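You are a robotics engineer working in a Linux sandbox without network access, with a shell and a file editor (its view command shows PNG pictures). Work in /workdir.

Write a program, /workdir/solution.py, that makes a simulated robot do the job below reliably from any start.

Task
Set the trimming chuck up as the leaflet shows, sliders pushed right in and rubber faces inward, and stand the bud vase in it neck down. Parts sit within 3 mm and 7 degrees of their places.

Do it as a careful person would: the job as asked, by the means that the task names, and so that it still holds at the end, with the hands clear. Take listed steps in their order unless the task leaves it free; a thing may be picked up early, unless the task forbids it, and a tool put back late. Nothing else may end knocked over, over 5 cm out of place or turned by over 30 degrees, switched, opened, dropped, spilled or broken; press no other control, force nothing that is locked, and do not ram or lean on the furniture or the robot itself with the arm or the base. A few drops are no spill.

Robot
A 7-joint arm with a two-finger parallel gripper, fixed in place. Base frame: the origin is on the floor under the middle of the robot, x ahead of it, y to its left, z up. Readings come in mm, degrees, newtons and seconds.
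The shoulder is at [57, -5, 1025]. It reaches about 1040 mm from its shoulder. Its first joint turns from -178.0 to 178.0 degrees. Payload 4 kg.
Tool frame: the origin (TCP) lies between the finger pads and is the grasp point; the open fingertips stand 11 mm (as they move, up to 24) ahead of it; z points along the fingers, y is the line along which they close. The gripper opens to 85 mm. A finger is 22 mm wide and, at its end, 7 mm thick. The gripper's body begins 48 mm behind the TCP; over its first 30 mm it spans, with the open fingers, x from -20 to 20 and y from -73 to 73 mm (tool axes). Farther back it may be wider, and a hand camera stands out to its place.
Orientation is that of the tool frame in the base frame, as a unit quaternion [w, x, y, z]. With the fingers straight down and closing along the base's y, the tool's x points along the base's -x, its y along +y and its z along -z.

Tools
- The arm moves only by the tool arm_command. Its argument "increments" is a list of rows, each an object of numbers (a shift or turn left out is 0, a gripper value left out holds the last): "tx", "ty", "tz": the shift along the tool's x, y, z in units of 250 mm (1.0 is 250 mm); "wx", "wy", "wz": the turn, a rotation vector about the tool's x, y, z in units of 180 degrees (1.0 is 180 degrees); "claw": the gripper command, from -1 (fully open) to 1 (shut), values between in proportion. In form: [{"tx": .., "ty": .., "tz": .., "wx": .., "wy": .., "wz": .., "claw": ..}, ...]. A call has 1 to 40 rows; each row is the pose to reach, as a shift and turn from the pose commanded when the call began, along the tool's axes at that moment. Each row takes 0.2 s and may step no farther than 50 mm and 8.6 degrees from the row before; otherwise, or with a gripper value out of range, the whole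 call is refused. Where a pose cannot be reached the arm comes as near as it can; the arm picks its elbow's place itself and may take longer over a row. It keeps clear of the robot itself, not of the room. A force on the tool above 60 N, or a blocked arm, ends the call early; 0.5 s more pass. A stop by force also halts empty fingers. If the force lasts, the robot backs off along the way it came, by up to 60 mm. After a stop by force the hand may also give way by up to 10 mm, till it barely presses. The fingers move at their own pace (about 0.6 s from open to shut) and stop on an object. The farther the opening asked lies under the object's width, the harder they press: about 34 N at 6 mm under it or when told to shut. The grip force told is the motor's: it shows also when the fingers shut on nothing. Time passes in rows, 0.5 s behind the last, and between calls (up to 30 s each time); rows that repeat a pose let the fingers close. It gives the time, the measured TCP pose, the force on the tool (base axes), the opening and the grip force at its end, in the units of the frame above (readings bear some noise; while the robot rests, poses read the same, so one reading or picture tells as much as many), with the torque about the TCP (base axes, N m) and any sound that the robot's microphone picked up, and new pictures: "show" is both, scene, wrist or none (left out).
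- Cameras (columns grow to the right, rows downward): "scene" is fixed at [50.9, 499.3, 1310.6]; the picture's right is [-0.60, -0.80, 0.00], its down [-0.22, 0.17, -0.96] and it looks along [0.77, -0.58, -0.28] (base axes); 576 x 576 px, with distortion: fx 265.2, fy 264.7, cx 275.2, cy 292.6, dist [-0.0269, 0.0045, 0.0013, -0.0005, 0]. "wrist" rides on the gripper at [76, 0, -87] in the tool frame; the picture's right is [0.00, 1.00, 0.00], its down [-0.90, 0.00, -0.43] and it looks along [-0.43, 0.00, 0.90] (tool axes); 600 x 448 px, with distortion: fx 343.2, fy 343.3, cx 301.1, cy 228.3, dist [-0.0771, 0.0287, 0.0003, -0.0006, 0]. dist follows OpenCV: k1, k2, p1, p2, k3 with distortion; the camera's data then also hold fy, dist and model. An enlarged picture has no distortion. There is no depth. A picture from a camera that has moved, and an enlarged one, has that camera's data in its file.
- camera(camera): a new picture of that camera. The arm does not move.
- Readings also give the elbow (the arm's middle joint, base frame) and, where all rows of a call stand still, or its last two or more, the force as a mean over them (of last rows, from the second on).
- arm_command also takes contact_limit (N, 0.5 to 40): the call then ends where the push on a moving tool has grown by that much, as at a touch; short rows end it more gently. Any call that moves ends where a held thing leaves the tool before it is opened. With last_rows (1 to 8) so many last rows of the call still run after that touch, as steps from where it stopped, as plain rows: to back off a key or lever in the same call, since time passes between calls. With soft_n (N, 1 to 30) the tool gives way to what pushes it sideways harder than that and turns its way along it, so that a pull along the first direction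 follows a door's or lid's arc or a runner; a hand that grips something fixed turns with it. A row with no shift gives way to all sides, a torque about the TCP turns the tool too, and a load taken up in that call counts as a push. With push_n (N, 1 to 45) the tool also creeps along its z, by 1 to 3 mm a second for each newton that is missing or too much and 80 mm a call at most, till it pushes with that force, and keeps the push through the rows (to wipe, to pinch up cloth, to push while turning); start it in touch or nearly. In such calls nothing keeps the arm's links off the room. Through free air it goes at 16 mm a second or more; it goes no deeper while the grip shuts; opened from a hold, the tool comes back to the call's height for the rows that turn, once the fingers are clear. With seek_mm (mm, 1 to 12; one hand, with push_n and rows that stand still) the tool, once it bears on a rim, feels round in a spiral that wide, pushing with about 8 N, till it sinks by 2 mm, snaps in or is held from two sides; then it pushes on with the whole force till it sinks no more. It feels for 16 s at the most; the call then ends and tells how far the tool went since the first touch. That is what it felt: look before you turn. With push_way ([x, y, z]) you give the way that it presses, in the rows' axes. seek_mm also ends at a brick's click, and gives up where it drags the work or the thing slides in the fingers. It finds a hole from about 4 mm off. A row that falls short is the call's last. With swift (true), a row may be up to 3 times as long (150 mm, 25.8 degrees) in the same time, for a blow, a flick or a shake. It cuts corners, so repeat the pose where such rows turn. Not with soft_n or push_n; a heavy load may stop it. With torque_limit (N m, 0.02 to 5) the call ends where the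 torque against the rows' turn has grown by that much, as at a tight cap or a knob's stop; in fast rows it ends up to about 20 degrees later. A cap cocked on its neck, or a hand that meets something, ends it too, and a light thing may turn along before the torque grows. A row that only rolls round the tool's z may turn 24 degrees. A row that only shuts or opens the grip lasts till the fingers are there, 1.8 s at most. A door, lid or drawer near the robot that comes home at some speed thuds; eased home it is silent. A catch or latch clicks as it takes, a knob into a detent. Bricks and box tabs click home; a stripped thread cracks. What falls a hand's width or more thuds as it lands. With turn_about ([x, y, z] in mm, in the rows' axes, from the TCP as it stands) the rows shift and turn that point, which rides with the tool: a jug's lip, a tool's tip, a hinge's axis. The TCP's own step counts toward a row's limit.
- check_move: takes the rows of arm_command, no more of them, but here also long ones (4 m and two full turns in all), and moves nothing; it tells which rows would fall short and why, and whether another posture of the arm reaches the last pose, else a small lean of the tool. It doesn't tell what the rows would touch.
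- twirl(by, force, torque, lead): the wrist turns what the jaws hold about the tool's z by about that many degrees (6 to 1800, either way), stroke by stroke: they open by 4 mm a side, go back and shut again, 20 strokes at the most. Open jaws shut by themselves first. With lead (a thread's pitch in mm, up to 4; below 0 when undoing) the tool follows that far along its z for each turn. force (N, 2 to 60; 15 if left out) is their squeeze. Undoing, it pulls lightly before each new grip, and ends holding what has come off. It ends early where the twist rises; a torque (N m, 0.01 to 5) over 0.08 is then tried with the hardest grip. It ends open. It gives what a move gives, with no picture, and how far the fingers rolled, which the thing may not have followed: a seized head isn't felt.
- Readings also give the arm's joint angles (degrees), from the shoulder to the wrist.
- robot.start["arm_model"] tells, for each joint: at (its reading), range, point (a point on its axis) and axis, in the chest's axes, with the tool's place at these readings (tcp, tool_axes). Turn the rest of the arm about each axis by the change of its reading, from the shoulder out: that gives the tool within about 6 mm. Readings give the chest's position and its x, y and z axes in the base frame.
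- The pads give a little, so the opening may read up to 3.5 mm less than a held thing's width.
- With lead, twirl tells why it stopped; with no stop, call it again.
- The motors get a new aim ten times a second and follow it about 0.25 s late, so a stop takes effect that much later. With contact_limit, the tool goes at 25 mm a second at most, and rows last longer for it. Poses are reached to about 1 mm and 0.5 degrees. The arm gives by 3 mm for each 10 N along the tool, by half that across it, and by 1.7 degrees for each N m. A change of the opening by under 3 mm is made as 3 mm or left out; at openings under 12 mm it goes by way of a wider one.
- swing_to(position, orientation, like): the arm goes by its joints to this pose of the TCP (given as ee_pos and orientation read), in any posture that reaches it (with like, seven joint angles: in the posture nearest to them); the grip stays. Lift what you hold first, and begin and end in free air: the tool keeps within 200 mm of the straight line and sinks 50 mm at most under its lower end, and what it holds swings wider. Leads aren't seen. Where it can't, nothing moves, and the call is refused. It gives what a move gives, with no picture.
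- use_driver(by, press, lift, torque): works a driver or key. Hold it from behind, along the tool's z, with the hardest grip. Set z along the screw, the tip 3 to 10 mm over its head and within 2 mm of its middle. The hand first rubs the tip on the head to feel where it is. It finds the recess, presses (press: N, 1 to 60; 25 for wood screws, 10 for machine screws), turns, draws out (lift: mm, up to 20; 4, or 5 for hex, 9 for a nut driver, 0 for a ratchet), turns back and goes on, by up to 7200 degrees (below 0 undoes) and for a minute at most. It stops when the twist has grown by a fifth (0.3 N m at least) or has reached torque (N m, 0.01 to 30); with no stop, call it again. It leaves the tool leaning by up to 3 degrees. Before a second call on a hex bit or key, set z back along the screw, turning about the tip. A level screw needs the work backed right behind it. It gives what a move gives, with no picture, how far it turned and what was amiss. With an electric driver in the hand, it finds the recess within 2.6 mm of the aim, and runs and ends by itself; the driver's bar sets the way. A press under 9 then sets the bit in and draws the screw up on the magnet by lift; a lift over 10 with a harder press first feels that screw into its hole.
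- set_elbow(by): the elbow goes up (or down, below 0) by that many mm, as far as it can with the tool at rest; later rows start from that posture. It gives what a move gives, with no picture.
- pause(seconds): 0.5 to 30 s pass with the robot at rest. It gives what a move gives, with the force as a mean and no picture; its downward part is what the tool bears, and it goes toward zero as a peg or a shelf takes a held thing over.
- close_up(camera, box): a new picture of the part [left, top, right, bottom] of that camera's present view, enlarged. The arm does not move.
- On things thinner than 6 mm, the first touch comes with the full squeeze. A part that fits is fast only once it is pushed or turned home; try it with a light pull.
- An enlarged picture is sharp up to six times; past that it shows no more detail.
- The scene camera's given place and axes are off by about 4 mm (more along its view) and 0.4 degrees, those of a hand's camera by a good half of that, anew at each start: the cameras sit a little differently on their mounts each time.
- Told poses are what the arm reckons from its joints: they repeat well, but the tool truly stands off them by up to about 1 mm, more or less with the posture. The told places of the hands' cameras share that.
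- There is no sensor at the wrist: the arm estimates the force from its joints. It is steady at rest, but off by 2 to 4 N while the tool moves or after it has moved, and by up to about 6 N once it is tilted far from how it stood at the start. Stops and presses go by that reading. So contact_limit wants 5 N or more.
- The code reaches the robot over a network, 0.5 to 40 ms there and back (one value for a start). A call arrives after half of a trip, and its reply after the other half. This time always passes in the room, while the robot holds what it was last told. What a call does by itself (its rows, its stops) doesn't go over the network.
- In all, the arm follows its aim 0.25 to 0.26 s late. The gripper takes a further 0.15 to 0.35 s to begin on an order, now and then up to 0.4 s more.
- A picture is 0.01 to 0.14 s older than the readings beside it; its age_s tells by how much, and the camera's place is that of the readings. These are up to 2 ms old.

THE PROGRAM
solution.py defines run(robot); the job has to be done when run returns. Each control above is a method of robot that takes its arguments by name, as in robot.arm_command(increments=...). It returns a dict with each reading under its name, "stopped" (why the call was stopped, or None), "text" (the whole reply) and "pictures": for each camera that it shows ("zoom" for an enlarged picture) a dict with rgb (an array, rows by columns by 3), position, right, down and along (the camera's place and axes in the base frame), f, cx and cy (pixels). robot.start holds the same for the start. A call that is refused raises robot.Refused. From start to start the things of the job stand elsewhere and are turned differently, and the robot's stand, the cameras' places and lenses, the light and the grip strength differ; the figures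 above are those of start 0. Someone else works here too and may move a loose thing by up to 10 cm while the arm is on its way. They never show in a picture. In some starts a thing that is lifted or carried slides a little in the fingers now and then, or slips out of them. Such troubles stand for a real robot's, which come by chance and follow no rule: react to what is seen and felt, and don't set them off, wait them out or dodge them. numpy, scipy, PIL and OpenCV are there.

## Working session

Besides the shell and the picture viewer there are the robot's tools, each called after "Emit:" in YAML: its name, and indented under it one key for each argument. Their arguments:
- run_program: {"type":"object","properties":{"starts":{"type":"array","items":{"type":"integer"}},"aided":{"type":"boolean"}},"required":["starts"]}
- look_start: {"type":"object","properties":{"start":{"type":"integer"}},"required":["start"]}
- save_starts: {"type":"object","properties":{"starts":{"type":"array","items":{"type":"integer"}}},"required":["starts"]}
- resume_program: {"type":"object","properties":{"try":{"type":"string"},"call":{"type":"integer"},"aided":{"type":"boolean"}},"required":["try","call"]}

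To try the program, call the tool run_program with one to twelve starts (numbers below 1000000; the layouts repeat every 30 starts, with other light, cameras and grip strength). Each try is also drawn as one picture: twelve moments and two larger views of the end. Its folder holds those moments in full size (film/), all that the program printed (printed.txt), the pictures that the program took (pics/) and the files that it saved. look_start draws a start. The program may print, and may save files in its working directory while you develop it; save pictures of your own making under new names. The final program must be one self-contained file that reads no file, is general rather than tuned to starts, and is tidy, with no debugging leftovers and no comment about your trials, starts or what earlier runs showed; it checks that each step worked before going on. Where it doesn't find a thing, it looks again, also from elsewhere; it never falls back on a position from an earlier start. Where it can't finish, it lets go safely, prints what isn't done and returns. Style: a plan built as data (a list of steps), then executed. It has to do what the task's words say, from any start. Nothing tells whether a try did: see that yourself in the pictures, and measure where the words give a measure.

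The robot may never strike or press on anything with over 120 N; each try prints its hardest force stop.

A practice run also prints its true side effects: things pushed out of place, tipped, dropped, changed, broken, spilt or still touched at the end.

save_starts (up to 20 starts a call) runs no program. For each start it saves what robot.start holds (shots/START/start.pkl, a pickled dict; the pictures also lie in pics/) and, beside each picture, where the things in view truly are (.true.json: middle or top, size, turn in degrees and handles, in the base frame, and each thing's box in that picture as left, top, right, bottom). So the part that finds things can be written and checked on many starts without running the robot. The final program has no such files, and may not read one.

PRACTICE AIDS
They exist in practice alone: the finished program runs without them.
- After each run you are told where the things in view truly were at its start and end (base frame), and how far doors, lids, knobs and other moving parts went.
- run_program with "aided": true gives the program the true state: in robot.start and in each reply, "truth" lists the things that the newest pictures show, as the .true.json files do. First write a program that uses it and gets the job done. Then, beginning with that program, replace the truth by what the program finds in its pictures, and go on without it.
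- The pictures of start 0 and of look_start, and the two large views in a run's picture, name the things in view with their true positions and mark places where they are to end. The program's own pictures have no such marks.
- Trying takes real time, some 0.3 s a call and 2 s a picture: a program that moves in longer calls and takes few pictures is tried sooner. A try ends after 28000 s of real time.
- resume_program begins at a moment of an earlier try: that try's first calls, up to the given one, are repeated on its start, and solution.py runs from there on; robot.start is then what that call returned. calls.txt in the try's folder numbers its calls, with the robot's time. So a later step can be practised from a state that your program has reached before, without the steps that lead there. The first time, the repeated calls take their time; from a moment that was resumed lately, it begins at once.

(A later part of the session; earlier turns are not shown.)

```bash
cd /workdir; ls runs | tail -15; wc -l dev/src/*; grep -v "fallen\|inspect" runs/042_start169/trace.txt | cut -c1-200 | head -150
```

```text
041_start161
041_start162
041_start163
041_start164
041_start165
041_start166
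041_start167
042_start168
042_start169
042_start170
042_start171
042_start172
042_start173
042_start174
042_start175
   68 dev/src/1_frames.py
  233 dev/src/2_shapes.py
  258 dev/src/3_vision.py
  312 dev/src/4_finders.py
   65 dev/src/5_reach.py
  178 dev/src/6_planner.py
   88 dev/src/7_arm.py
  617 dev/src/8_job.py
 1819 total
 27 rods [9.7 10.0 9.9]
 27 survey 739.49 plate-true[-0.7 -0.7 -0.0] t0/0 block-true[-1.1 -0.3 -0.5] t0/0 rod-true[-0.7 -0.7 -0.5] t0/0 rod-true[-1.1 -0.3 -0.5] t0/0 rod-true[-1.6 -1.0 -0.5] t0/0 slider-true[-0.5 -0.9 -0.5] 
 27 STEP push slider 1 right in
 27 choose [534.5 176.1 757.5] cost 0.00 0.00 width 20 lean 0.00 None
 30 look 0.89 slider-true[-0.6 -1.4 -0.3] t0/0
 33 gripped 20.00 [-0.0 0.1 0.3]
 34 ref 0.86 [0.1 0.8 0.0] 0.01 slider-true[-0.4 -1.2 -0.3] t0/1
 37 plate 0.76 [0.0 0.4 -0.2] 0.01
 38 hold 0.95 [-0.4 -0.1 -0.7] 0.02 slider-true[-0.7 -0.0 -1.6] t0/0
 40 lowered True [-0.5 0.4 -0.6]
 42 pushed -1.02
 46 plate 0.90 [0.2 -0.3 0.2] 0.00
 46 confirm 0 0.87 [0.0 -0.1 0.2] [0.0 0.0 -0.4] slider-true[0.1 -1.1 -0.2] t0/0
 46 STEP push slider 2 right in
 46 choose [633.9 184.3 757.5] cost 0.00 0.00 width 20 lean 0.00 None
 49 look 0.95 slider-true[0.1 -1.1 -0.3] t0/0
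 52 gripped 20.00 [-0.1 0.0 -0.1]
 53 ref 0.96 [0.1 0.4 0.0] 0.03 slider-true[0.4 -1.3 -0.2] t0/0
 56 plate 0.66 [-1.0 -1.8 0.4] -0.02
 57 hold 0.99 [-0.1 -0.1 0.1] -0.00 slider-true[-0.5 -0.9 -0.2] t0/0
 59 lowered True [-0.3 0.1 -0.3]
 61 pushed 1.90
 65 plate 0.92 [1.5 1.7 0.1] 0.03
 65 confirm 1 0.88 [0.1 0.3 0.1] [-0.0 -0.1 -0.1] slider-true[-0.1 -0.9 0.2] t0/0
 65 STEP push slider 3 right in
 65 choose [393.8 54.8 757.5] cost 0.50 0.00 width 20 lean 0.00 None
 68 look 0.93 slider-true[-0.2 -0.5 -0.3] t0/0
 71 gripped 20.00 [-0.6 -0.2 0.1]
 72 ref 0.88 [0.2 0.6 0.0] 0.03 slider-true[-1.4 -1.1 -0.3] t0/0
 75 plate 0.96 [-0.4 -0.1 -0.7] -0.28
 76 hold 0.89 [-0.3 0.4 0.4] 0.03 slider-true[-1.1 -0.6 -0.0] t0/1
 78 lowered True [-0.6 -0.1 0.8]
 80 pushed 0.80
 84 plate 0.88 [-0.1 0.3 -0.0] 0.25
 84 confirm 2 0.81 [0.8 0.0 0.1] [-0.0 -0.0 -1.0] slider-true[-0.2 -0.5 -0.5] t0/0
 84 STEP stand a rod in slider 1
106 choose [411.3 -239.7 780.5] cost 0.00 0.00 width 10 lean 0.00 None
110 look 0.84 rod-true[0.1 -0.3 -0.5] t0/0
113 gripped 9.90 [-0.3 -0.0 0.0]
114 ref 0.78 [-0.3 -0.4 -0.0] 0.00 rod-true[-0.0 0.5 -0.5] t0/0
117 plate 0.93 [-0.4 -0.0 0.3] -0.02
118 hold 0.97 [0.0 1.1 0.5] 0.01 rod-true[-0.3 -0.4 0.1] t0/0
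120 lowered True [0.1 0.2 0.1]
123 plate 0.91 [0.5 -0.2 -0.0] 0.01
123 confirm 0 0.96 [0.1 0.2 -0.0] [-0.2 0.2 0.2] rod-true[-0.4 -1.1 -0.4] t0/0
123 STEP stand a rod in slider 2
123 choose [424.9 -206.3 780.5] cost 0.00 0.00 width 10 lean 0.00 None
126 look 0.88 rod-true[-0.7 -0.0 -0.5] t0/0
129 gripped 9.90 [-0.1 0.2 0.0]
130 ref 0.81 [0.5 -0.2 0.0] 0.00 rod-true[-0.5 0.4 -0.5] t0/0
133 plate 0.92 [-0.5 0.1 0.0] -0.02
134 hold 0.87 [-0.0 1.0 -0.9] 0.02 rod-true[-0.3 -1.0 0.2] t0/0
136 lowered True [0.2 -0.2 0.2]
139 plate 0.89 [0.4 0.1 -0.3] 0.02
139 confirm 1 0.80 [-0.1 -0.1 -0.0] [0.1 0.2 -0.5] rod-true[-0.2 -1.1 -0.7] t0/0
139 STEP stand a rod in slider 3
139 choose [438.4 -173.0 780.5] cost 0.00 0.00 width 10 lean 0.00 None
142 look 0.87 rod-true[-0.2 -0.4 -0.5] t0/0
145 gripped 9.90 [-0.0 0.9 -0.3]
146 ref 0.74 [1.3 0.0 0.0] 0.00 rod-true[-0.0 0.7 -0.5] t0/0
149 plate 0.93 [-0.3 -0.3 0.0] 0.02
150 hold 0.99 [0.0 0.6 -1.0] 0.00 rod-true[-0.9 0.2 -0.6] t0/0
152 lowered True [-0.1 -0.1 -0.5]
155 plate 0.88 [0.1 0.1 -0.1] -0.01
155 confirm 2 0.90 [-0.3 0.1 -0.0] [-0.2 -0.2 0.7] rod-true[-0.3 -0.7 -0.8] t0/0
155 STEP put a jaw on rod 1, rubber face inward
155 choose [459.4 236.7 753.5] cost 0.00 1.10 width 22 lean 0.00 None
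158 look 0.97 jaw-true[-0.2 -0.8 -0.5] t0/0
161 gripped 22.10 [-0.1 -0.4 -0.2]
162 ref 1.00 [0.2 -0.1 -0.0] 0.01 jaw-true[-0.4 -1.0 -0.5] t0/0
165 plate 0.91 [-0.2 -0.1 0.5] -0.03
166 hold 0.95 [-0.1 1.1 -3.2] 0.01 jaw-true[-1.4 -0.1 -0.9] t0/0
168 lowered True [0.2 0.4 0.3]
171 plate 0.92 [0.3 -0.0 -0.3] 0.01
171 confirm 0 0.93 [-2.9 -0.1 -0.1] [0.1 -4.6 0.6] jaw-true[-0.7 -0.9 0.3] t5/6
171 STEP put a jaw on rod 2, rubber face inward
171 choose [385.3 232.4 753.5] cost 0.41 1.10 width 22 lean 0.00 None
174 look 0.93 jaw-true[-0.0 -0.9 -0.4] t0/0
177 gripped 22.10 [-0.7 0.0 -0.4]
178 ref 0.95 [0.0 -0.1 -0.0] -0.01 jaw-true[0.8 -0.3 -0.4] t0/0
181 dropped at row 10 [580.0 44.6 869.2]
181 TROUBLE practice drop 1 of a jaw
211 closer 3 0.84 jaw-true[-0.6 -1.0 -0.4] t60/121
211 survey 739.49 plate-true[-0.7 -0.6 -0.0] t0/0 block-true[-0.0 -0.5 -0.5] t0/0 jaw-true[-0.7 -0.8 1.0] t6/6 rod-true[0.0 -2.0 -0.3] t0/3 rod-true[-0.4 -1.3 -0.1] t0/0 rod-true[-0.2 -1.1 -0.1] t0/0 
211 STEP put a jaw on rod 2, rubber face inward
211 choose [526.4 26.0 785.6] cost 1.37 6.54 width 22 lean 135.00 [512.5 195.0 758.5]
215 look 0.91 jaw-true[0.1 -2.0 -0.2] t60/121
218 gripped 22.10 [0.0 -0.1 -0.5]
223 choose [512.5 195.0 758.5] cost 1.19 2.22 width 22 lean 45.00 None
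226 look 0.95 jaw-true[-0.2 -1.5 -0.4] t90/90
229 gripped 22.10 [0.0 0.1 -0.5]
230 ref 0.88 [-0.3 0.4 0.0] -0.02 jaw-true[0.3 -1.2 -0.4] t90/90
233 plate 0.95 [0.5 0.0 0.4] -0.06
234 hold 0.99 [-0.0 0.5 -0.2] 0.01 jaw-true[0.3 -1.3 0.9] t0/1
236 lowered True [0.6 -0.6 2.8]
239 plate 0.91 [-0.3 0.1 -0.2] 0.02
239 confirm 1 0.97 [-1.9 0.0 0.0] [-0.2 -4.9 -0.5] jaw-true[-1.0 -0.7 -0.1] t5/5
239 STEP put a jaw on rod 3, rubber face inward
239 choose [628.6 250.4 753.5] cost 0.00 1.10 width 22 lean 0.00 None
242 look 0.95 jaw-true[-0.6 -0.9 -0.3] t0/0
245 gripped 22.10 [-0.0 0.2 -0.3]
246 ref 0.93 [-0.1 0.3 0.0] -0.00 jaw-true[-0.4 -0.9 -0.3] t0/0
249 plate 0.96 [-0.1 -0.4 -0.5] 0.01
250 hold 0.89 [-0.1 1.5 0.4] 0.00 jaw-true[-1.1 -0.7 -0.2] t0/1
252 lowered True [0.2 -0.5 0.6]
255 plate 0.82 [0.2 0.3 -0.2] 0.01
255 confirm 2 0.90 [-0.8 0.2 0.2] [0.1 -4.2 -0.4] jaw-true[-0.6 -0.5 -0.6] t4/4
255 STEP stand the vase neck down between the jaws
255 choose [564.6 -213.1 792.9] cost 0.35 0.00 width 56 lean 0.00 None
258 look 0.91 vase-true[-0.5 -1.4 -0.3] t0/0
261 gripped 54.30 [-0.0 0.1 -0.1]
262 ref 0.79 [-0.1 0.6 -0.0] -0.00 vase-true[-0.3 -0.9 -0.3] t0/0
265 dropped at row 6 [557.7 2.6 919.2]
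265 TROUBLE practice drop 2 of a vase
296 closer 3 0.59 vase-true[242.6 -29.2 764.8] t0/90
303 closer 3 0.61 vase-true[200.8 -280.7 742.8] t90/90
310 closer 3 0.60 vase-true[203.2 -279.0 737.6] t90/90
317 closer 3 0.57 vase-true[205.6 -306.6 767.0] t0/90
324 closer 3 0.49 vase-true[9.0 -243.8 760.7] t0/90
331 closer 3 0.56 vase-true[216.0 -53.6 759.9] t40/90
338 closer 3 0.48 vase-true[14.2 -241.5 759.9] t0/90
345 closer 3 0.28 vase-true[19.0 174.3 679.6] t23/90
367 closer 3 0.58 vase-true[240.4 -26.2 763.9] t0/90
374 closer 3 0.51 vase-true[3.6 -258.5 766.2] t0/90
381 closer 3 0.57 vase-true[201.2 -45.4 763.0] t0/90
387 closer 3 0.59 vase-true[242.5 -27.6 765.1] t0/90
394 closer 3 0.51 vase-true[9.6 -256.3 765.1] t0/90
401 closer 3 0.57 vase-true[208.5 -49.3 762.6] t0/90
408 closer 3 0.57 vase-true[220.6 103.4 762.4] t0/90
415 closer 3 0.58 vase-true[201.1 77.8 741.4] t90/90
415 survey 739.48 plate-true[-0.8 -0.8 -0.0] t0/0 block-true[-0.1 -0.6 -0.5] t0/0 jaw-true[-0.9 -1.0 1.0] t6/6 jaw-true[0.0 -0.6 -0.0] t5/5 jaw-true[-0.7 -0.7 0.1] t4/4 rod-true[-0.5 -1.2 -0.3] t1/3 r
415 STEP stand the vase neck down between the jaws
415 choose [821.5 -136.6 793.1] cost 1.20 0.68 width 56 lean 15.00 None
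418 look 0.39 vase-true[241.9 -27.0 765.1] t0/90
418 TROUBLE the vase does not lie as it was seen
448 closer 3 0.57 vase-true[180.6 -272.7 770.1] t0/90
455 closer 3 0.60 vase-true[233.5 -50.2 814.9] t32/90
462 closer 3 0.56 vase-true[197.4 254.6 764.1] t0/90
468 closer 3 0.60 vase-true[200.7 -278.9 744.3] t90/90
475 closer 3 0.60 vase-true[222.9 70.2 738.9] t90/90
481 closer 3 0.55 vase-true[236.2 -277.3 747.0] t90/90
488 closer 3 0.43 vase-true[21.5 -263.0 653.2] t23/90
495 closer 3 0.47 vase-true[7.3 -246.6 760.5] t0/90
518 closer 3 0.59 vase-true[234.6 -50.7 810.2] t39/90
525 closer 3 0.59 vase-true[241.9 -52.4 766.2] t0/90
531 closer 3 0.49 vase-true[5.8 -260.3 716.8] t24/90
538 closer 3 0.57 vase-true[242.0 -51.5 762.5] t0/90
545 closer 3 0.58 vase-true[231.8 -54.4 764.1] t0/90
551 closer 3 0.47 vase-true[2.9 -248.2 737.6] t25/90
558 closer 3 0.55 vase-true[202.7 72.6 787.4] t68/90
```

```bash
cd /workdir; cat dev/src/8_job.py
```

```text
# ------------------------------------------------------------------------------------------ job

SURVEY_HEIGHT = 1120.0
ELBOW_UP = [0, 20, 0, 70, 0, 90, 0]
# Bearing, distance and pitch of the hand for pictures of the whole bench.
SURVEY = [(-14, 470, 20), (-14, 540, 35), (12, 540, 35), (12, 470, 20), (38, 470, 20), (38, 540, 35)]
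WIDER_SURVEY = [(62, 540, 35), (62, 470, 20), (25, 600, 42), (0, 600, 42), (0, 420, 8), (-38, 470, 20), (-38, 540, 35)]
# Yaw and lean of the hand for pictures of one thing.
PLATE_VIEWS, PART_VIEWS, BLOCK_VIEWS = [(0, 35), (90, 0), (0, -15), (-90, 0)], [(0, 40), (90, 0), (-90, 0)], [(0, 30)]
NUDGES = [(0, 0), (0, 0), (0, 0.9), (0, -0.9), (1.4, 0), (-1.4, 0), (0, 1.8), (0, -1.8)]
PARTS = {SLIDER: 3, ROD: 3, JAW: 3, VASE: 1}
# How far a part in its place may be shifted and turned; a jaw sags inward on its rod.
PLAY = {SLIDER: (3, 0.5, 0.3, 0.2, 0.3, 1), ROD: (0.3, 0.3, 0.3, 0.7, 0.7, 1), JAW: (1.5, 1.5, 0.3, 0.7, 0.5, 1),
        VASE: (2, 2, 0.5, 0.5, 0.5, 0.01)}
JAW_SAG = turn(y=-4.5)
VASE_OFF = 1.2      # how far from the plate's middle the vase may be left
# How far a held part may be shifted and turned between the pads.
OFF_CENTRE, SLID, SWUNG = (1.5, 1.5, 0.05, 0.1, 0.1, 0.2), (0.2, 1, 4, 0.1, 0.1, 0.2), (0.2, 1, 4, 0.1, 1, 0.2)
CHUCK = np.vstack([PLATE.corners, box(-60, 60, -60, 60, 0, 115)])


class Job:
    """What is known of the bench, and the actions on it."""

    def __init__(self, robot):
        self.arm = Arm(robot)
        self.plate = self.block = self.level = self.ground = self.bare = self.top = None
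        self.region = np.zeros(GRID_SIZE[::-1], bool)
        self.earlier = []       # views of the bench before the first rod is moved
        self.loose = []         # parts that lie about
        self.fitted = {}        # (shape, slot): pose on the plate, in the plate's frame
        self.held = None        # the part in the fingers, with its pose in the tool frame
        self.grasp = None       # how it was meant to be held
        self.width = 0          # and how wide it is there
        self.failed = []        # hand poses at which a grip or a fitting was begun and not finished

    # what is where

    def on_plate(self, shape, pose):
        return Thing(shape, self.plate.pose @ pose)

    def assembly(self):
        return [self.on_plate(shape, pose) for (shape, _), pose in self.fitted.items()]

    def things(self, without=None):
        known = [self.plate] + [self.block] * (self.block is not None) + self.assembly() + self.loose
        return [t for t in known if without is None or t.shape is not without.shape or norm(t.middle - without.middle) > 1]

    def space(self, without=None):
        return Space(self.ground, self.things(without), self.failed)

    def strays(self):
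        """The loose parts that lie on the plate or lean on it, the highest first."""
        strays = [thing for thing in self.loose if norm((thing.middle - self.plate.middle)[:2]) < PLATE_RADIUS + 10]
        return sorted(strays, key=lambda thing: -thing.summit[2])

    def doubtful(self, thing):
        """Whether a grip has failed where this part is seen."""
        return any(norm((thing.middle - pose[:3, 3])[:2]) < 30 for pose in self.failed)

    def carried(self):
        return Thing(self.held.shape, self.arm.pose @ self.held.pose)

    def in_place(self, shape, slot):
        return (shape, slot) in self.fitted and seated(shape, slot, self.fitted[shape, slot])

    def place_for(self, shape, slot):
        """Where to lower a part: a slider into its slot's mouth, a jaw onto its rod as that leans."""
        if shape is SLIDER:
            return seat(SLIDER, slot) @ shift(SLOT_MOUTH - SLOT_HOME)
        if shape is JAW:
            off = apply(self.fitted[ROD, slot], (0, 0, 70)) - apply(seat(ROD, slot), (0, 0, 70))
            return shift(*off[:2]) @ seat(JAW, slot)
        return seat(shape, slot)

    # moving

    def travel(self, goal):
        if self.ground is None:
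            return self.arm.follow([within_reach(pose) for pose in between(self.arm.aim, goal) + [goal]])
        load = np.zeros((0, 3))
        if self.held:
            load = apply(self.held.pose, np.vstack([self.held.shape.corners, self.held.shape.points[::4]]))
        else:
            self.arm.keep_elbow_up(self.arm.aim[2, 3] > self.level + 200)
        self.arm.follow(self.space().route(self.arm.aim, goal, self.arm.gap, load))
        self.check_hold()

    def rise(self, height):
        self.arm.follow([within_reach(pose) for pose in between(self.arm.aim, shift(z=height) @ self.arm.aim, 30)])

    def check_hold(self):
        if self.held and self.arm.gap < self.width - 4:
            raise Trouble(f'the {self.held.shape.name} is no longer in the fingers')

    # looking

    def sweep(self, stations):
        views = []
        for bearing, distance, pitch in stations:
            self.travel(turn(z=bearing) @ shift(distance, 0, SURVEY_HEIGHT) @ DOWN @ turn(y=pitch))
            views.append(self.arm.picture())
        return views

    def views_of(self, points, stations):
        """Enlarged pictures of these points from several sides."""
        views, middle, space = [], (points.min(0) + points.max(0)) / 2, self.space()
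        for yaw, lean in stations:
            leans = sorted(range(-20, 60, 5), key=lambda other: abs(other - lean))
            poses = (looking_at(middle, 330, yaw, other) for other in leans)
            pose = next((pose for pose in poses if space.site_cost(pose, 70, 0) < np.inf), None)
            if pose is not None:
                self.travel(pose)
                views.append(self.arm.close_up(points))
        return views

    def map_obstacles(self, views, close=()):
        """Notes the heights of what is not part of the job, and the region where parts may lie."""
        self.bare, self.top = table_top(views, self.plate)
        leaflets = leaflet_heights(views, self.level, self.top, [thing for thing in self.loose if thing.shape is VASE])
        others = other_heights(views, close, self.level, self.top, self.things())
        self.ground = np.float32(self.level) + np.where(leaflets > 0, leaflets, others)
        self.region |= self.top & (leaflets == 0) & (norm(CELL_PLACES - self.plate.middle[:2], axis=2) < 480)

    def survey(self):
        """Finds the plate, what is on it, the loose parts and the obstacles."""
        known = self.plate
        self.arm.grip(85)
        views = self.sweep(SURVEY)
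        if known is None:
            self.arm.camera.balance(views)
        levels = range(660, 821, 10) if known is None else [self.level]
        plate = find_plate(views, levels)
        if plate is None:
            views += self.sweep(WIDER_SURVEY)
            plate = find_plate(views, levels)
        if plate is None:
            raise Trouble('the chuck plate is not in sight')
        outward = (plate.middle - SHOULDER if known is None else known.pose[:3, 0])
        self.plate = Thing(PLATE, max((plate.pose @ like for like in PLATE.likes), key=lambda pose: pose[:3, 0] @ outward))
        self.level = self.plate.pose[2, 3]
        self.map_obstacles(views)
        close = self.views_of(apply(self.plate.pose, CHUCK), PLATE_VIEWS)
        for _ in range(3 if known is None else 0):
            self.plate = calibrate(views + close, self.plate)
            self.level = self.plate.pose[2, 3]
        self.inspect(close)
        if not self.gather(views, close, 0.65):
            views += self.sweep(WIDER_SURVEY)
            self.gather(views, close, 0.57)
        self.map_obstacles(views, close)
        trace('survey', self.level, *self.things())

    def gather(self, views, close, least):
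        """Finds the loose parts, fallen ones with at least that score; tells whether all that are needed were found."""
        self.loose, self.block = [], None
        self.map_obstacles(views)

        def missing(shape):
            return max(0, PARTS[shape] - sum(thing.shape is shape for thing in self.things()))

        self.block = next(iter(find_standing(views, BLOCK, 1, self.level, self.region, self.things())), None)
        if self.block and missing(ROD):
            near = self.views_of(apply(self.block.pose, box(-65, 65, -30, 30, 0, 80)), BLOCK_VIEWS) or views
            self.block = refine(near, self.block, (3, 1.5))
            rods = [Thing(ROD, self.block.pose @ hole) for hole in BLOCK_HOLES]
            trace('rods', np.array([10 * support(near, ROD, rod.pose, [self.block]) for rod in rods]))
            self.loose = [rod for rod in rods if support(near, ROD, rod.pose, [self.block]) > 0.6]
        for shape in filter(missing, (SLIDER, JAW, VASE)):
            standing = find_standing(views, shape, missing(shape), self.level, self.region, self.things())
            self.loose += [thing for thing in standing if not self.doubtful(thing)]
        for view in views + close:
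            view.compare(self.earlier, self.level + PLATE_TOP)
        for shape in filter(missing, (VASE, JAW, SLIDER, ROD)):
            for thing in self.find_fallen(views, close, shape, missing(shape), least):
                pose = inv(self.plate.pose) @ thing.pose
                slot = next((slot for slot in range(PARTS[shape]) if seated(shape, slot, pose)), None)
                if slot is None:
                    self.loose.append(thing)
                else:
                    self.fitted[shape, slot] = seat(shape, slot)
        return not any(map(missing, PARTS))

    def find_fallen(self, views, close, shape, count, least):
        """Up to count parts that have come to lie in any way; the views taken to check them are added to close."""
        others, scored = self.things(), []
        for guesses in guess_fallen(views + close[:len(PLATE_VIEWS)], shape, count + 3, self.plate, self.region, others):
            points = np.vstack([apply(guess.pose, shape.corners) for guess, _ in guesses])
            near = self.views_of(np.vstack([points - 25, points + 25]), PART_VIEWS)
            close += near
            score, thing = closest_fit(near or views, guesses, others)
            trace('closer', len(near), score, thing)
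            if all(norm(thing.middle - other.middle) > 9 for other in others if other.shape is shape):
                scored.append((score, thing))
            if len(distinct(scored, count, 0.78)) == count:
                break
        return distinct(scored, count, least)

    def measure(self, views, shape, slot):
        """Fits a part to its place, a slider anywhere along its slot; gives a score and its pose on the plate."""
        pose, others = seat(shape, slot) @ (JAW_SAG if shape is JAW else np.eye(4)), [self.plate] + self.assembly()
        others += [self.on_plate(SLIDER, seat(SLIDER, slot))] * (shape is ROD)
        ignored = screens(views, others)
        if shape is SLIDER:
            pose = max((pose @ shift(x) for x in range(0, 56, 2)),
                       key=lambda pose: overlap(views, self.on_plate(SLIDER_HEAD, pose), ignored))
        thing = self.on_plate(shape, pose)
        thing = refine(views, thing, (2.5, 1.5, 1), others, PLAY[shape], thing.pose)
        if shape is SLIDER:
            ignored = [screen | (view.cover([thing]) > view.cover([Thing(SLIDER_HEAD, thing.pose)]))
                       for view, screen in zip(views, ignored)]
        return likeness(views, thing, others, ignored), inv(self.plate.pose) @ thing.pose

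    def inspect(self, views):
        """Finds out, from the top down, which parts are on the plate."""
        self.plate, expected, self.fitted = refine(views, self.plate, (4, 2, 1), self.assembly()), self.fitted, {}
        for shape, slot in [(VASE, 0)] + list(product((JAW, ROD, SLIDER), range(3))):
            score, pose = self.measure(views, shape, slot)
            trace('inspect', shape.name, slot, score, apply(inv(seat(shape, slot)) @ pose, shape.middle) - shape.middle, rotvec(inv(seat(shape, slot)) @ pose)) if score > 0.35 else 0
            if score > (0.48 if (shape, slot) in expected else 0.62):
                self.fitted[shape, slot] = pose
            elif (JAW, slot) in self.fitted:
                self.fitted[shape, slot] = seat(shape, slot)

    def look_again(self, thing):
        """A close look at a part before it is taken; gives its fitted pose, and the part the right way up."""
        shape, others = thing.shape, [o for o in self.things(thing) if norm(o.middle - thing.middle) < 150]
        in_block = shape is ROD and self.block is not None and thing.upright and norm(thing.middle - self.block.middle) < 60
        around = apply(self.block.pose, BLOCK.corners) if in_block else thing.middle + box(*(-1, 1) * 3) * (shape.radius * 0.6 + 8)
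        views = [self.arm.close_up(np.vstack([around, apply(thing.pose, shape.corners)]))]
        if in_block:
            block = refine(views, self.block, (5, 3, 1.5, 1), [o for o in self.loose if o.shape is ROD])
            thing = Thing(ROD, block.pose @ inv(self.block.pose) @ thing.pose)
            thing = refine(views, thing, (1, 0.7), [block], (0.3, 0.3, 0.01, 0.01, 0.01, 0.5))
            score = min(support(views, ROD, thing.pose, [block]), support(views, BLOCK, block.pose, [thing]))
        else:
            thing = refine(views, thing, (4, 2, 1, 0.7), others, (5, 5, 0.3, 0.05, 0.05, 10))
            score = max(likeness(views, thing, others), support(views, shape, thing.pose, others) - 0.15)
        trace('look', score, thing)
        if score < 0.55:
            raise Trouble(f'the {shape.name} does not lie as it was seen')
        return thing.pose, right_way_up(views, thing, others)

    def look_at_hold(self, lifted=True):
        """Finds how the part sits in the fingers: off to a side when just gripped, maybe slid down once lifted."""
        start, tool = self.carried(), self.arm.pose
        views = [self.arm.close_up(np.vstack([apply(shift(z=up) @ start.pose, start.shape.corners) for up in (3, -8)]))]
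        level = np.cross(tool[:3, 1], (0, 0, 1))
        level /= norm(level)
        pivot = frame(np.c_[level, tool[:3, 1], np.cross(level, tool[:3, 1])], apply(tool, (0, 0, 12)))

        def best_hold(spread, tilts=(0,)):
            moves = [shift(*start.middle - (0, 0, down)) @ spin(tilt * tool[:3, 1]) @ shift(*-start.middle)
                     for down, tilt in product(range(0, 16 if lifted else 1, 3), tilts)]
            fits = [refine(views, Thing(start.shape, move @ start.pose), (3, 1.5, 0.7), (), spread, pivot) for move in moves]
            scores = [support(views, fit.shape, fit.pose) - 0.01 * norm(fit.middle - start.middle) for fit in fits]
            return max(scores), fits[np.argmax(scores)]

        score, best = best_hold(SWUNG if lifted else OFF_CENTRE)
        if lifted and apart(best.pose, start.pose)[1] < 1.5:      # a tilt too small to be sure of counts as none
            score, best = best_hold(SLID)
        trace('hold' if lifted else 'ref', score, (best.middle - start.middle) @ pivot[:3, :3], rotvec(inv(tool) @ best.pose @ inv(self.held.pose))[1], best)
< truncated lines 263-309 >
...p.cost for grasp in grasps])
        picks = [self.space(part).sites(part, grasps, PICK_HOVER) for part in parts]
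        taking = np.array([costs for costs, _ in picks]) + own
        direct = onward = self.placing_costs(space, goal, grasps)
        parks, sites = [], np.zeros((0, len(grasps)))
        for bearable, more in zip((6, 13, 20, 20), self.parks(space, shape, shape.rests)):
            if (taking + onward).min() < bearable:
                break
            parks += more
            sites = np.vstack([sites, [space.sites(park, grasps, PICK_HOVER)[0] for park in more]])
            for _ in range(3):
                parking = sites + (sites + own + onward).min(1, keepdims=True) + 2
                onward = np.minimum(direct, parking.min(0))
        if (taking + onward).min() == np.inf:
            return self.way_out(parts)
        part, grasp = np.unravel_index((taking + onward).argmin(), taking.shape)
        park = parks[parking[:, grasp].argmin()] if onward[grasp] < direct[grasp] else None
        trace('choose', parts[part].middle, 'cost', taking[part, grasp], onward[grasp], 'width', grasps[grasp].width, 'lean', np.degrees(np.arccos(np.clip(-grasps[grasp].pose[2, 2], -1, 1))), park and park.middle)
        return Move(Thing(shape, picks[part][1][grasp]), grasps[grasp], park is None, park)

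    def way_out(self, parts):
        """Any grip by which a hemmed-in part can be brought into the open; None if there is none."""
        best = np.inf, None
        for part in parts:
            space = self.space(part)
            options = [*product([part.pose], rough_grasps(part)),
                       *product([part.pose @ like for like in part.shape.likes], grasps_of(part.shape))]
            for pose, grasp in options:
                cost = grasp.cost + space.site_cost(pose @ grasp.pose, grasp.width, PICK_HOVER)
                if cost < best[0]:
                    best = cost, Move(Thing(part.shape, pose), grasp, False)
        trace('way out', best[0], best[1] and best[1].grasp.width, best[1] and best[1].grasp.cost)
        return best[1] if best[0] < 7 else None

    def pose_for(self, goals, hover):
        """Of the goals for the held part, and their like poses, the one that suits the hand best."""
        space, grasp = self.space(), self.grasp
        options = [(goal.pose @ like, 2.0 * (not goal.upright)) for goal in goals for like in goal.shape.likes]
        for room in (FINGER_ROOM, 0, -20):
            costs = [cost + space.site_cost(pose @ grasp.pose, grasp.width, hover, room)
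                     + 0.002 * apart(pose @ grasp.pose, self.arm.aim)[1] for pose, cost in options]
            if min(costs) < np.inf:
                return options[np.argmin(costs)][0]
        raise Trouble(f'the {self.held.shape.name} cannot be set down with this grip')

    # handling

    def take(self, thing, grasp):
        """Grips a part, after a close look at it."""
        arm, shape = self.arm, thing.shape
        self.failed.append(thing.pose @ grasp.pose)
        arm.grip(grasp.width + OPENING)
        self.travel(shift(z=PICK_HOVER) @ thing.pose @ grasp.pose)
        pose, seen = self.look_again(thing)
        hand = pose @ grasp.pose
        grasp = Grasp(inv(seen.pose) @ hand, grasp.width, grasp.cost)
        arm.go(shift(z=PICK_HOVER - 10) @ hand)
        for _ in range(2):
            if arm.aim[2, 3] > hand[2, 3] + 1:
                arm.feel((0, 0, hand[2, 3] - arm.aim[2, 3]), 7)
        if arm.aim[2, 3] > hand[2, 3] + 3:
            raise Trouble(f'the fingers met something on their way to the {shape.name}')
        arm.grip(0)
        trace('gripped', arm.gap, arm.pose[:3, 3] - hand[:3, 3])
        if not min(shape.holds[0][1], grasp.width) - 3.5 < arm.gap < grasp.width + 3.5:
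            raise Trouble(f'the fingers missed the {shape.name}')
        self.failed.pop()
        self.loose = [other for other in self.loose if other in self.things(thing)]
        slip = (hand[:3, 3] - arm.pose[:3, 3]) @ hand[:3, :3] * (1, 0, 1)
        self.held, self.grasp, self.width = Thing(shape, shift(*slip) @ inv(grasp.pose)), grasp, round(arm.gap)

    def lower(self, pose):
        """Lowers the held part to a pose, till it bears; tells whether it has gone in far enough to be let go."""
        shape, hand = self.held.shape, pose @ inv(self.held.pose)
        self.arm.go(shift(z=self.arm.aim[2, 3] - hand[2, 3] - 4) @ hand)
        touched = self.arm.feel((0, 0, hand[2, 3] - 14 - self.arm.aim[2, 3]), 7)
        self.check_hold()
        trace('lowered', touched, self.arm.pose[:3, 3] - hand[:3, 3])
        if not touched:
            raise Trouble(f'the {shape.name} meets nothing at its place')
        return -7 < self.arm.pose[2, 3] - hand[2, 3] < (10 if shape in (ROD, JAW) else 7)

    def let_go(self):
        self.arm.grip(self.width + OPENING)
        self.held = None
        self.rise(PICK_HOVER)

    def set_aside(self, park=None):
        """Sets the held part down on the table: so that it lies still if the grip allows, else as it is turned."""
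        shape, space = self.held.shape, self.space()
        try:
            pose = self.pose_for([park] if park else next(self.parks(space, shape, shape.rests)), PICK_HOVER)
        except Trouble:
            as_held = shape.laid(frame(self.carried().pose[:3, :3]))
            pose = self.pose_for(next(self.parks(space, shape, [as_held])), PICK_HOVER)
        self.travel(shift(z=PLACE_HOVER) @ pose @ inv(self.held.pose))
        if not self.arm.feel((0, 0, -PLACE_HOVER - 20), 7):
            raise Trouble(f'the {shape.name} does not bear on the table')
        self.loose.append(Thing(shape, pose))
        self.let_go()

    def lift(self, parts, move):
        """Takes up a part as chosen; where no grip was found, draws one of the parts into the open instead."""
        if move is None:
            self.drag_out(parts)
            raise Trouble(f'a {parts[0].shape.name} was hemmed in and had to be drawn out')
        self.take(move.thing, move.grasp)
        if move.direct:
            self.look_at_hold(lifted=False)
        self.rise(LIFT)
        self.check_hold()

    def fetch(self, shape, place):
        """Takes a part so that it can go to a place on the plate; one that has strayed onto the plate goes first."""
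        parts = [part for part in self.strays() if part.shape is shape][:1] or [part for part in self.loose if part.shape is shape]
        if not parts:
            raise Trouble(f'no loose {shape.name} is in sight')
        for _ in range(5):
            move = self.choose(parts, self.on_plate(shape, place))
            self.lift(parts, move)
            if move.direct:
                return
            self.set_aside(move.park)
            parts = self.loose[-1:]
        raise Trouble(f'no good grip on the {shape.name} was found')

    def clear_plate(self, needed):
        """Takes away what has strayed onto the plate and is not the part needed next."""
        strays = self.strays()[:1]
        if strays and strays[0].shape is not needed:
            self.lift(strays, self.way_out(strays))
            self.set_aside()
            raise Trouble(f'a {strays[0].shape.name} was in the way on the plate')

    def insert(self, place):
        """Lowers the held part to a place on the plate, looking anew whenever it sticks."""
        shape = self.held.shape
        hover = shift(z=VASE_HOVER if shape is VASE else PLACE_HOVER)
        like = inv(self.plate.pose @ place) @ self.pose_for([self.on_plate(shape, place)], hover[2, 3])
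        self.failed.append(self.plate.pose @ place @ like @ inv(self.held.pose))
        self.travel(hover @ self.failed[-1])
        for nudge in NUDGES:
            for _ in range(3):
                self.look_at_plate()
                self.look_at_hold()
                above = hover @ self.plate.pose @ place @ like @ inv(self.held.pose)
                if max(apart(above, self.arm.aim)) < 5:
                    break
                self.arm.go(above)
            if self.lower(self.plate.pose @ place @ shift(*nudge) @ like):
                self.failed.pop()
                return
            self.rise(above[2, 3] - self.arm.aim[2, 3])
        raise Trouble(f'the {shape.name} does not go into its place')

    def push_home(self, slot):
        """Pushes the held slider along its slot till it meets the hub."""
        home = self.plate.pose @ seat(SLIDER, slot)
        outward = home[:3, 0]

        def way_left():
            return (self.carried().middle - home[:3, 3]) @ outward

        for easing in ((0, 0, 1.0), (3, 0.7, 0.5), (3, -1.4, 0.5), (3, 0.7, -1.5)):
            self.arm.go(shift(*home[:3, :3] @ easing) @ self.arm.aim)
            self.arm.feel(-outward * (way_left() + 6), 8)
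            trace('pushed', way_left())
            if way_left() < 3:
                break
        strained = (self.arm.pose[:3, 3] - self.arm.aim[:3, 3]) @ outward
        self.arm.go(shift(*outward * (strained - 1)) @ self.arm.aim)

    def shove(self, slot):
        """Pushes a slider that is already in its slot right in, with the shut fingers."""
        slider, space = self.on_plate(SLIDER, self.fitted[SLIDER, slot]), self.space()
        way = self.on_plate(SLIDER, seat(SLIDER, slot)).middle - slider.middle
        hands = [slider.pose @ pose for pose in shoves()]
        costs = [space.site_cost(hand, 0, PICK_HOVER) + strain(shift(*way) @ hand) for hand in hands]
        if min(costs) == np.inf:
            raise Trouble('the slider cannot be reached in its slot')
        trace('shove', min(costs), way)
        self.arm.grip(0)
        self.travel(shift(z=PICK_HOVER) @ hands[np.argmin(costs)])
        if self.arm.feel((0, 0, -PICK_HOVER), 7):
            raise Trouble('the fingers met something on their way behind the slider')
        self.arm.feel(-slider.pose[:3, 0] * (norm(way) + 28), 8)
        self.arm.go(shift(*slider.pose[:3, 0] * 8) @ self.arm.aim)
        self.rise(PICK_HOVER)

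    def drag_out(self, parts):
        """Draws one of some hemmed-in parts into the open, with the shut fingertips pressed lightly on its top."""
        cost, hand, way = min((self.space(part).drag(part, self.top) for part in parts), key=lambda drag: drag[0])
        if hand is None:
            raise Trouble(f'the {parts[0].shape.name} cannot be reached')
        trace('drag', cost, way, hand[:3, 2])
        self.arm.grip(0)
        self.travel(shift(z=PLACE_HOVER) @ hand)
        if self.arm.feel((0, 0, -PLACE_HOVER - 4), 5):
            self.arm.wipe(way, 6)

    def free_hand(self):
        """Sets down what is still held, and lifts the hand clear."""
        arm = self.arm
        if self.plate is None:
            self.rise(SURVEY_HEIGHT - arm.aim[2, 3])
            return arm.swing(shift(480, 0, SURVEY_HEIGHT) @ DOWN, ELBOW_UP)
        if self.held and arm.gap < self.width - 4:
            self.held = None
        if not self.held and arm.gap > 3:
            arm.grip(arm.gap + 8)
        self.rise(np.clip(self.level + 240 - arm.aim[2, 3], 0, PICK_HOVER))
        if self.held:
            self.set_aside()

    # the steps

    def slide_in(self, shape, slot):
        """Lowers a slider into its slot's mouth and pushes it right in."""
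        if (shape, slot) in self.fitted:
            return self.shove(slot)
        self.fetch(shape, self.place_for(shape, slot))
        self.insert(self.place_for(shape, slot))
        self.push_home(slot)
        self.let_go()

    def stand_rod(self, shape, slot):
        """Stands a rod in its slider; pictures taken beforehand help to find it, should it fall."""
        if not self.earlier:
            self.arm.grip(85)
            self.earlier = self.sweep(SURVEY) + self.views_of(apply(self.plate.pose, CHUCK), PLATE_VIEWS)
        self.set_on(shape, slot)

    def set_on(self, shape, slot):
        """Lowers a part into its place from above; one that sits there badly is taken off first."""
        if (shape, slot) in self.fitted:
            self.loose.append(self.on_plate(shape, self.fitted.pop((shape, slot))))
        self.fetch(shape, self.place_for(shape, slot))
        self.insert(self.place_for(shape, slot))
        self.let_go()

    def stand_vase(self, shape, slot):
        """Stands the vase between the jaws; since they lean on it, it is set right till it stands in the middle."""
        self.set_on(shape, slot)
        for _ in range(2):
            self.confirm(shape, slot)
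            off = (self.plate.middle - self.on_plate(shape, self.fitted[shape, slot]).middle) * (1, 1, 0)
            if norm(off) < VASE_OFF:
                return
            vase = self.on_plate(shape, self.fitted.pop((shape, slot)))
            self.take(Thing(shape, self.pose_for([vase], PICK_HOVER)), self.grasp)
            self.arm.follow([shift(z=3) @ self.arm.aim, shift(z=3) @ shift(*off) @ self.arm.aim])
            self.arm.feel((0, 0, -8), 7)
            self.let_go()


# ----------------------------------------------------------------------------------------- plan

class Step(NamedTuple):
    words: str
    action: Callable
    part: Shape
    slot: int


PLAN = [
    *(Step(f'push slider {slot + 1} right in', Job.slide_in, SLIDER, slot) for slot in range(3)),
    *(Step(f'stand a rod in slider {slot + 1}', Job.stand_rod, ROD, slot) for slot in range(3)),
    *(Step(f'put a jaw on rod {slot + 1}, rubber face inward', Job.set_on, JAW, slot) for slot in range(3)),
    Step('stand the vase neck down between the jaws', Job.stand_vase, VASE, 0),
]
ROUNDS = 30         # each trouble starts a new round, with a new look at the whole bench
REPEATS = 6         # so many like troubles in a row end the job


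def pending(job):
    return [step for step in PLAN if not job.in_place(step.part, step.slot)]


def work(job):
    """Looks at the bench, does the steps that are open, checking each, and looks at the result."""
    job.free_hand()
    job.survey()
    for step in pending(job):
        trace('STEP', step.words)
        job.clear_plate(step.part)
        step.action(job, step.part, step.slot)
        job.confirm(step.part, step.slot)
    job.arm.grip(85)
    job.inspect(job.views_of(apply(job.plate.pose, CHUCK), PLATE_VIEWS))
    if pending(job):
        raise Trouble('not all parts are seen in their places')


def run(robot):
    job, troubles = Job(robot), []
    while len(troubles) < ROUNDS and troubles[-REPEATS:] != (troubles[-1:] or ['']) * REPEATS:
        try:
            work(job)
            print('Done: the chuck is set up and the vase stands in it.')
            return
        except (Trouble, robot.Refused) as trouble:
            print(f'Trouble: {trouble}.')
            trace('TROUBLE', trouble)
            troubles.append(str(trouble))
    try:
        job.free_hand()
    except (Trouble, robot.Refused) as trouble:
        print(f'The hand could not be freed: {trouble}.')
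    print('Not done:', '; '.join(step.words for step in pending(job)))
```

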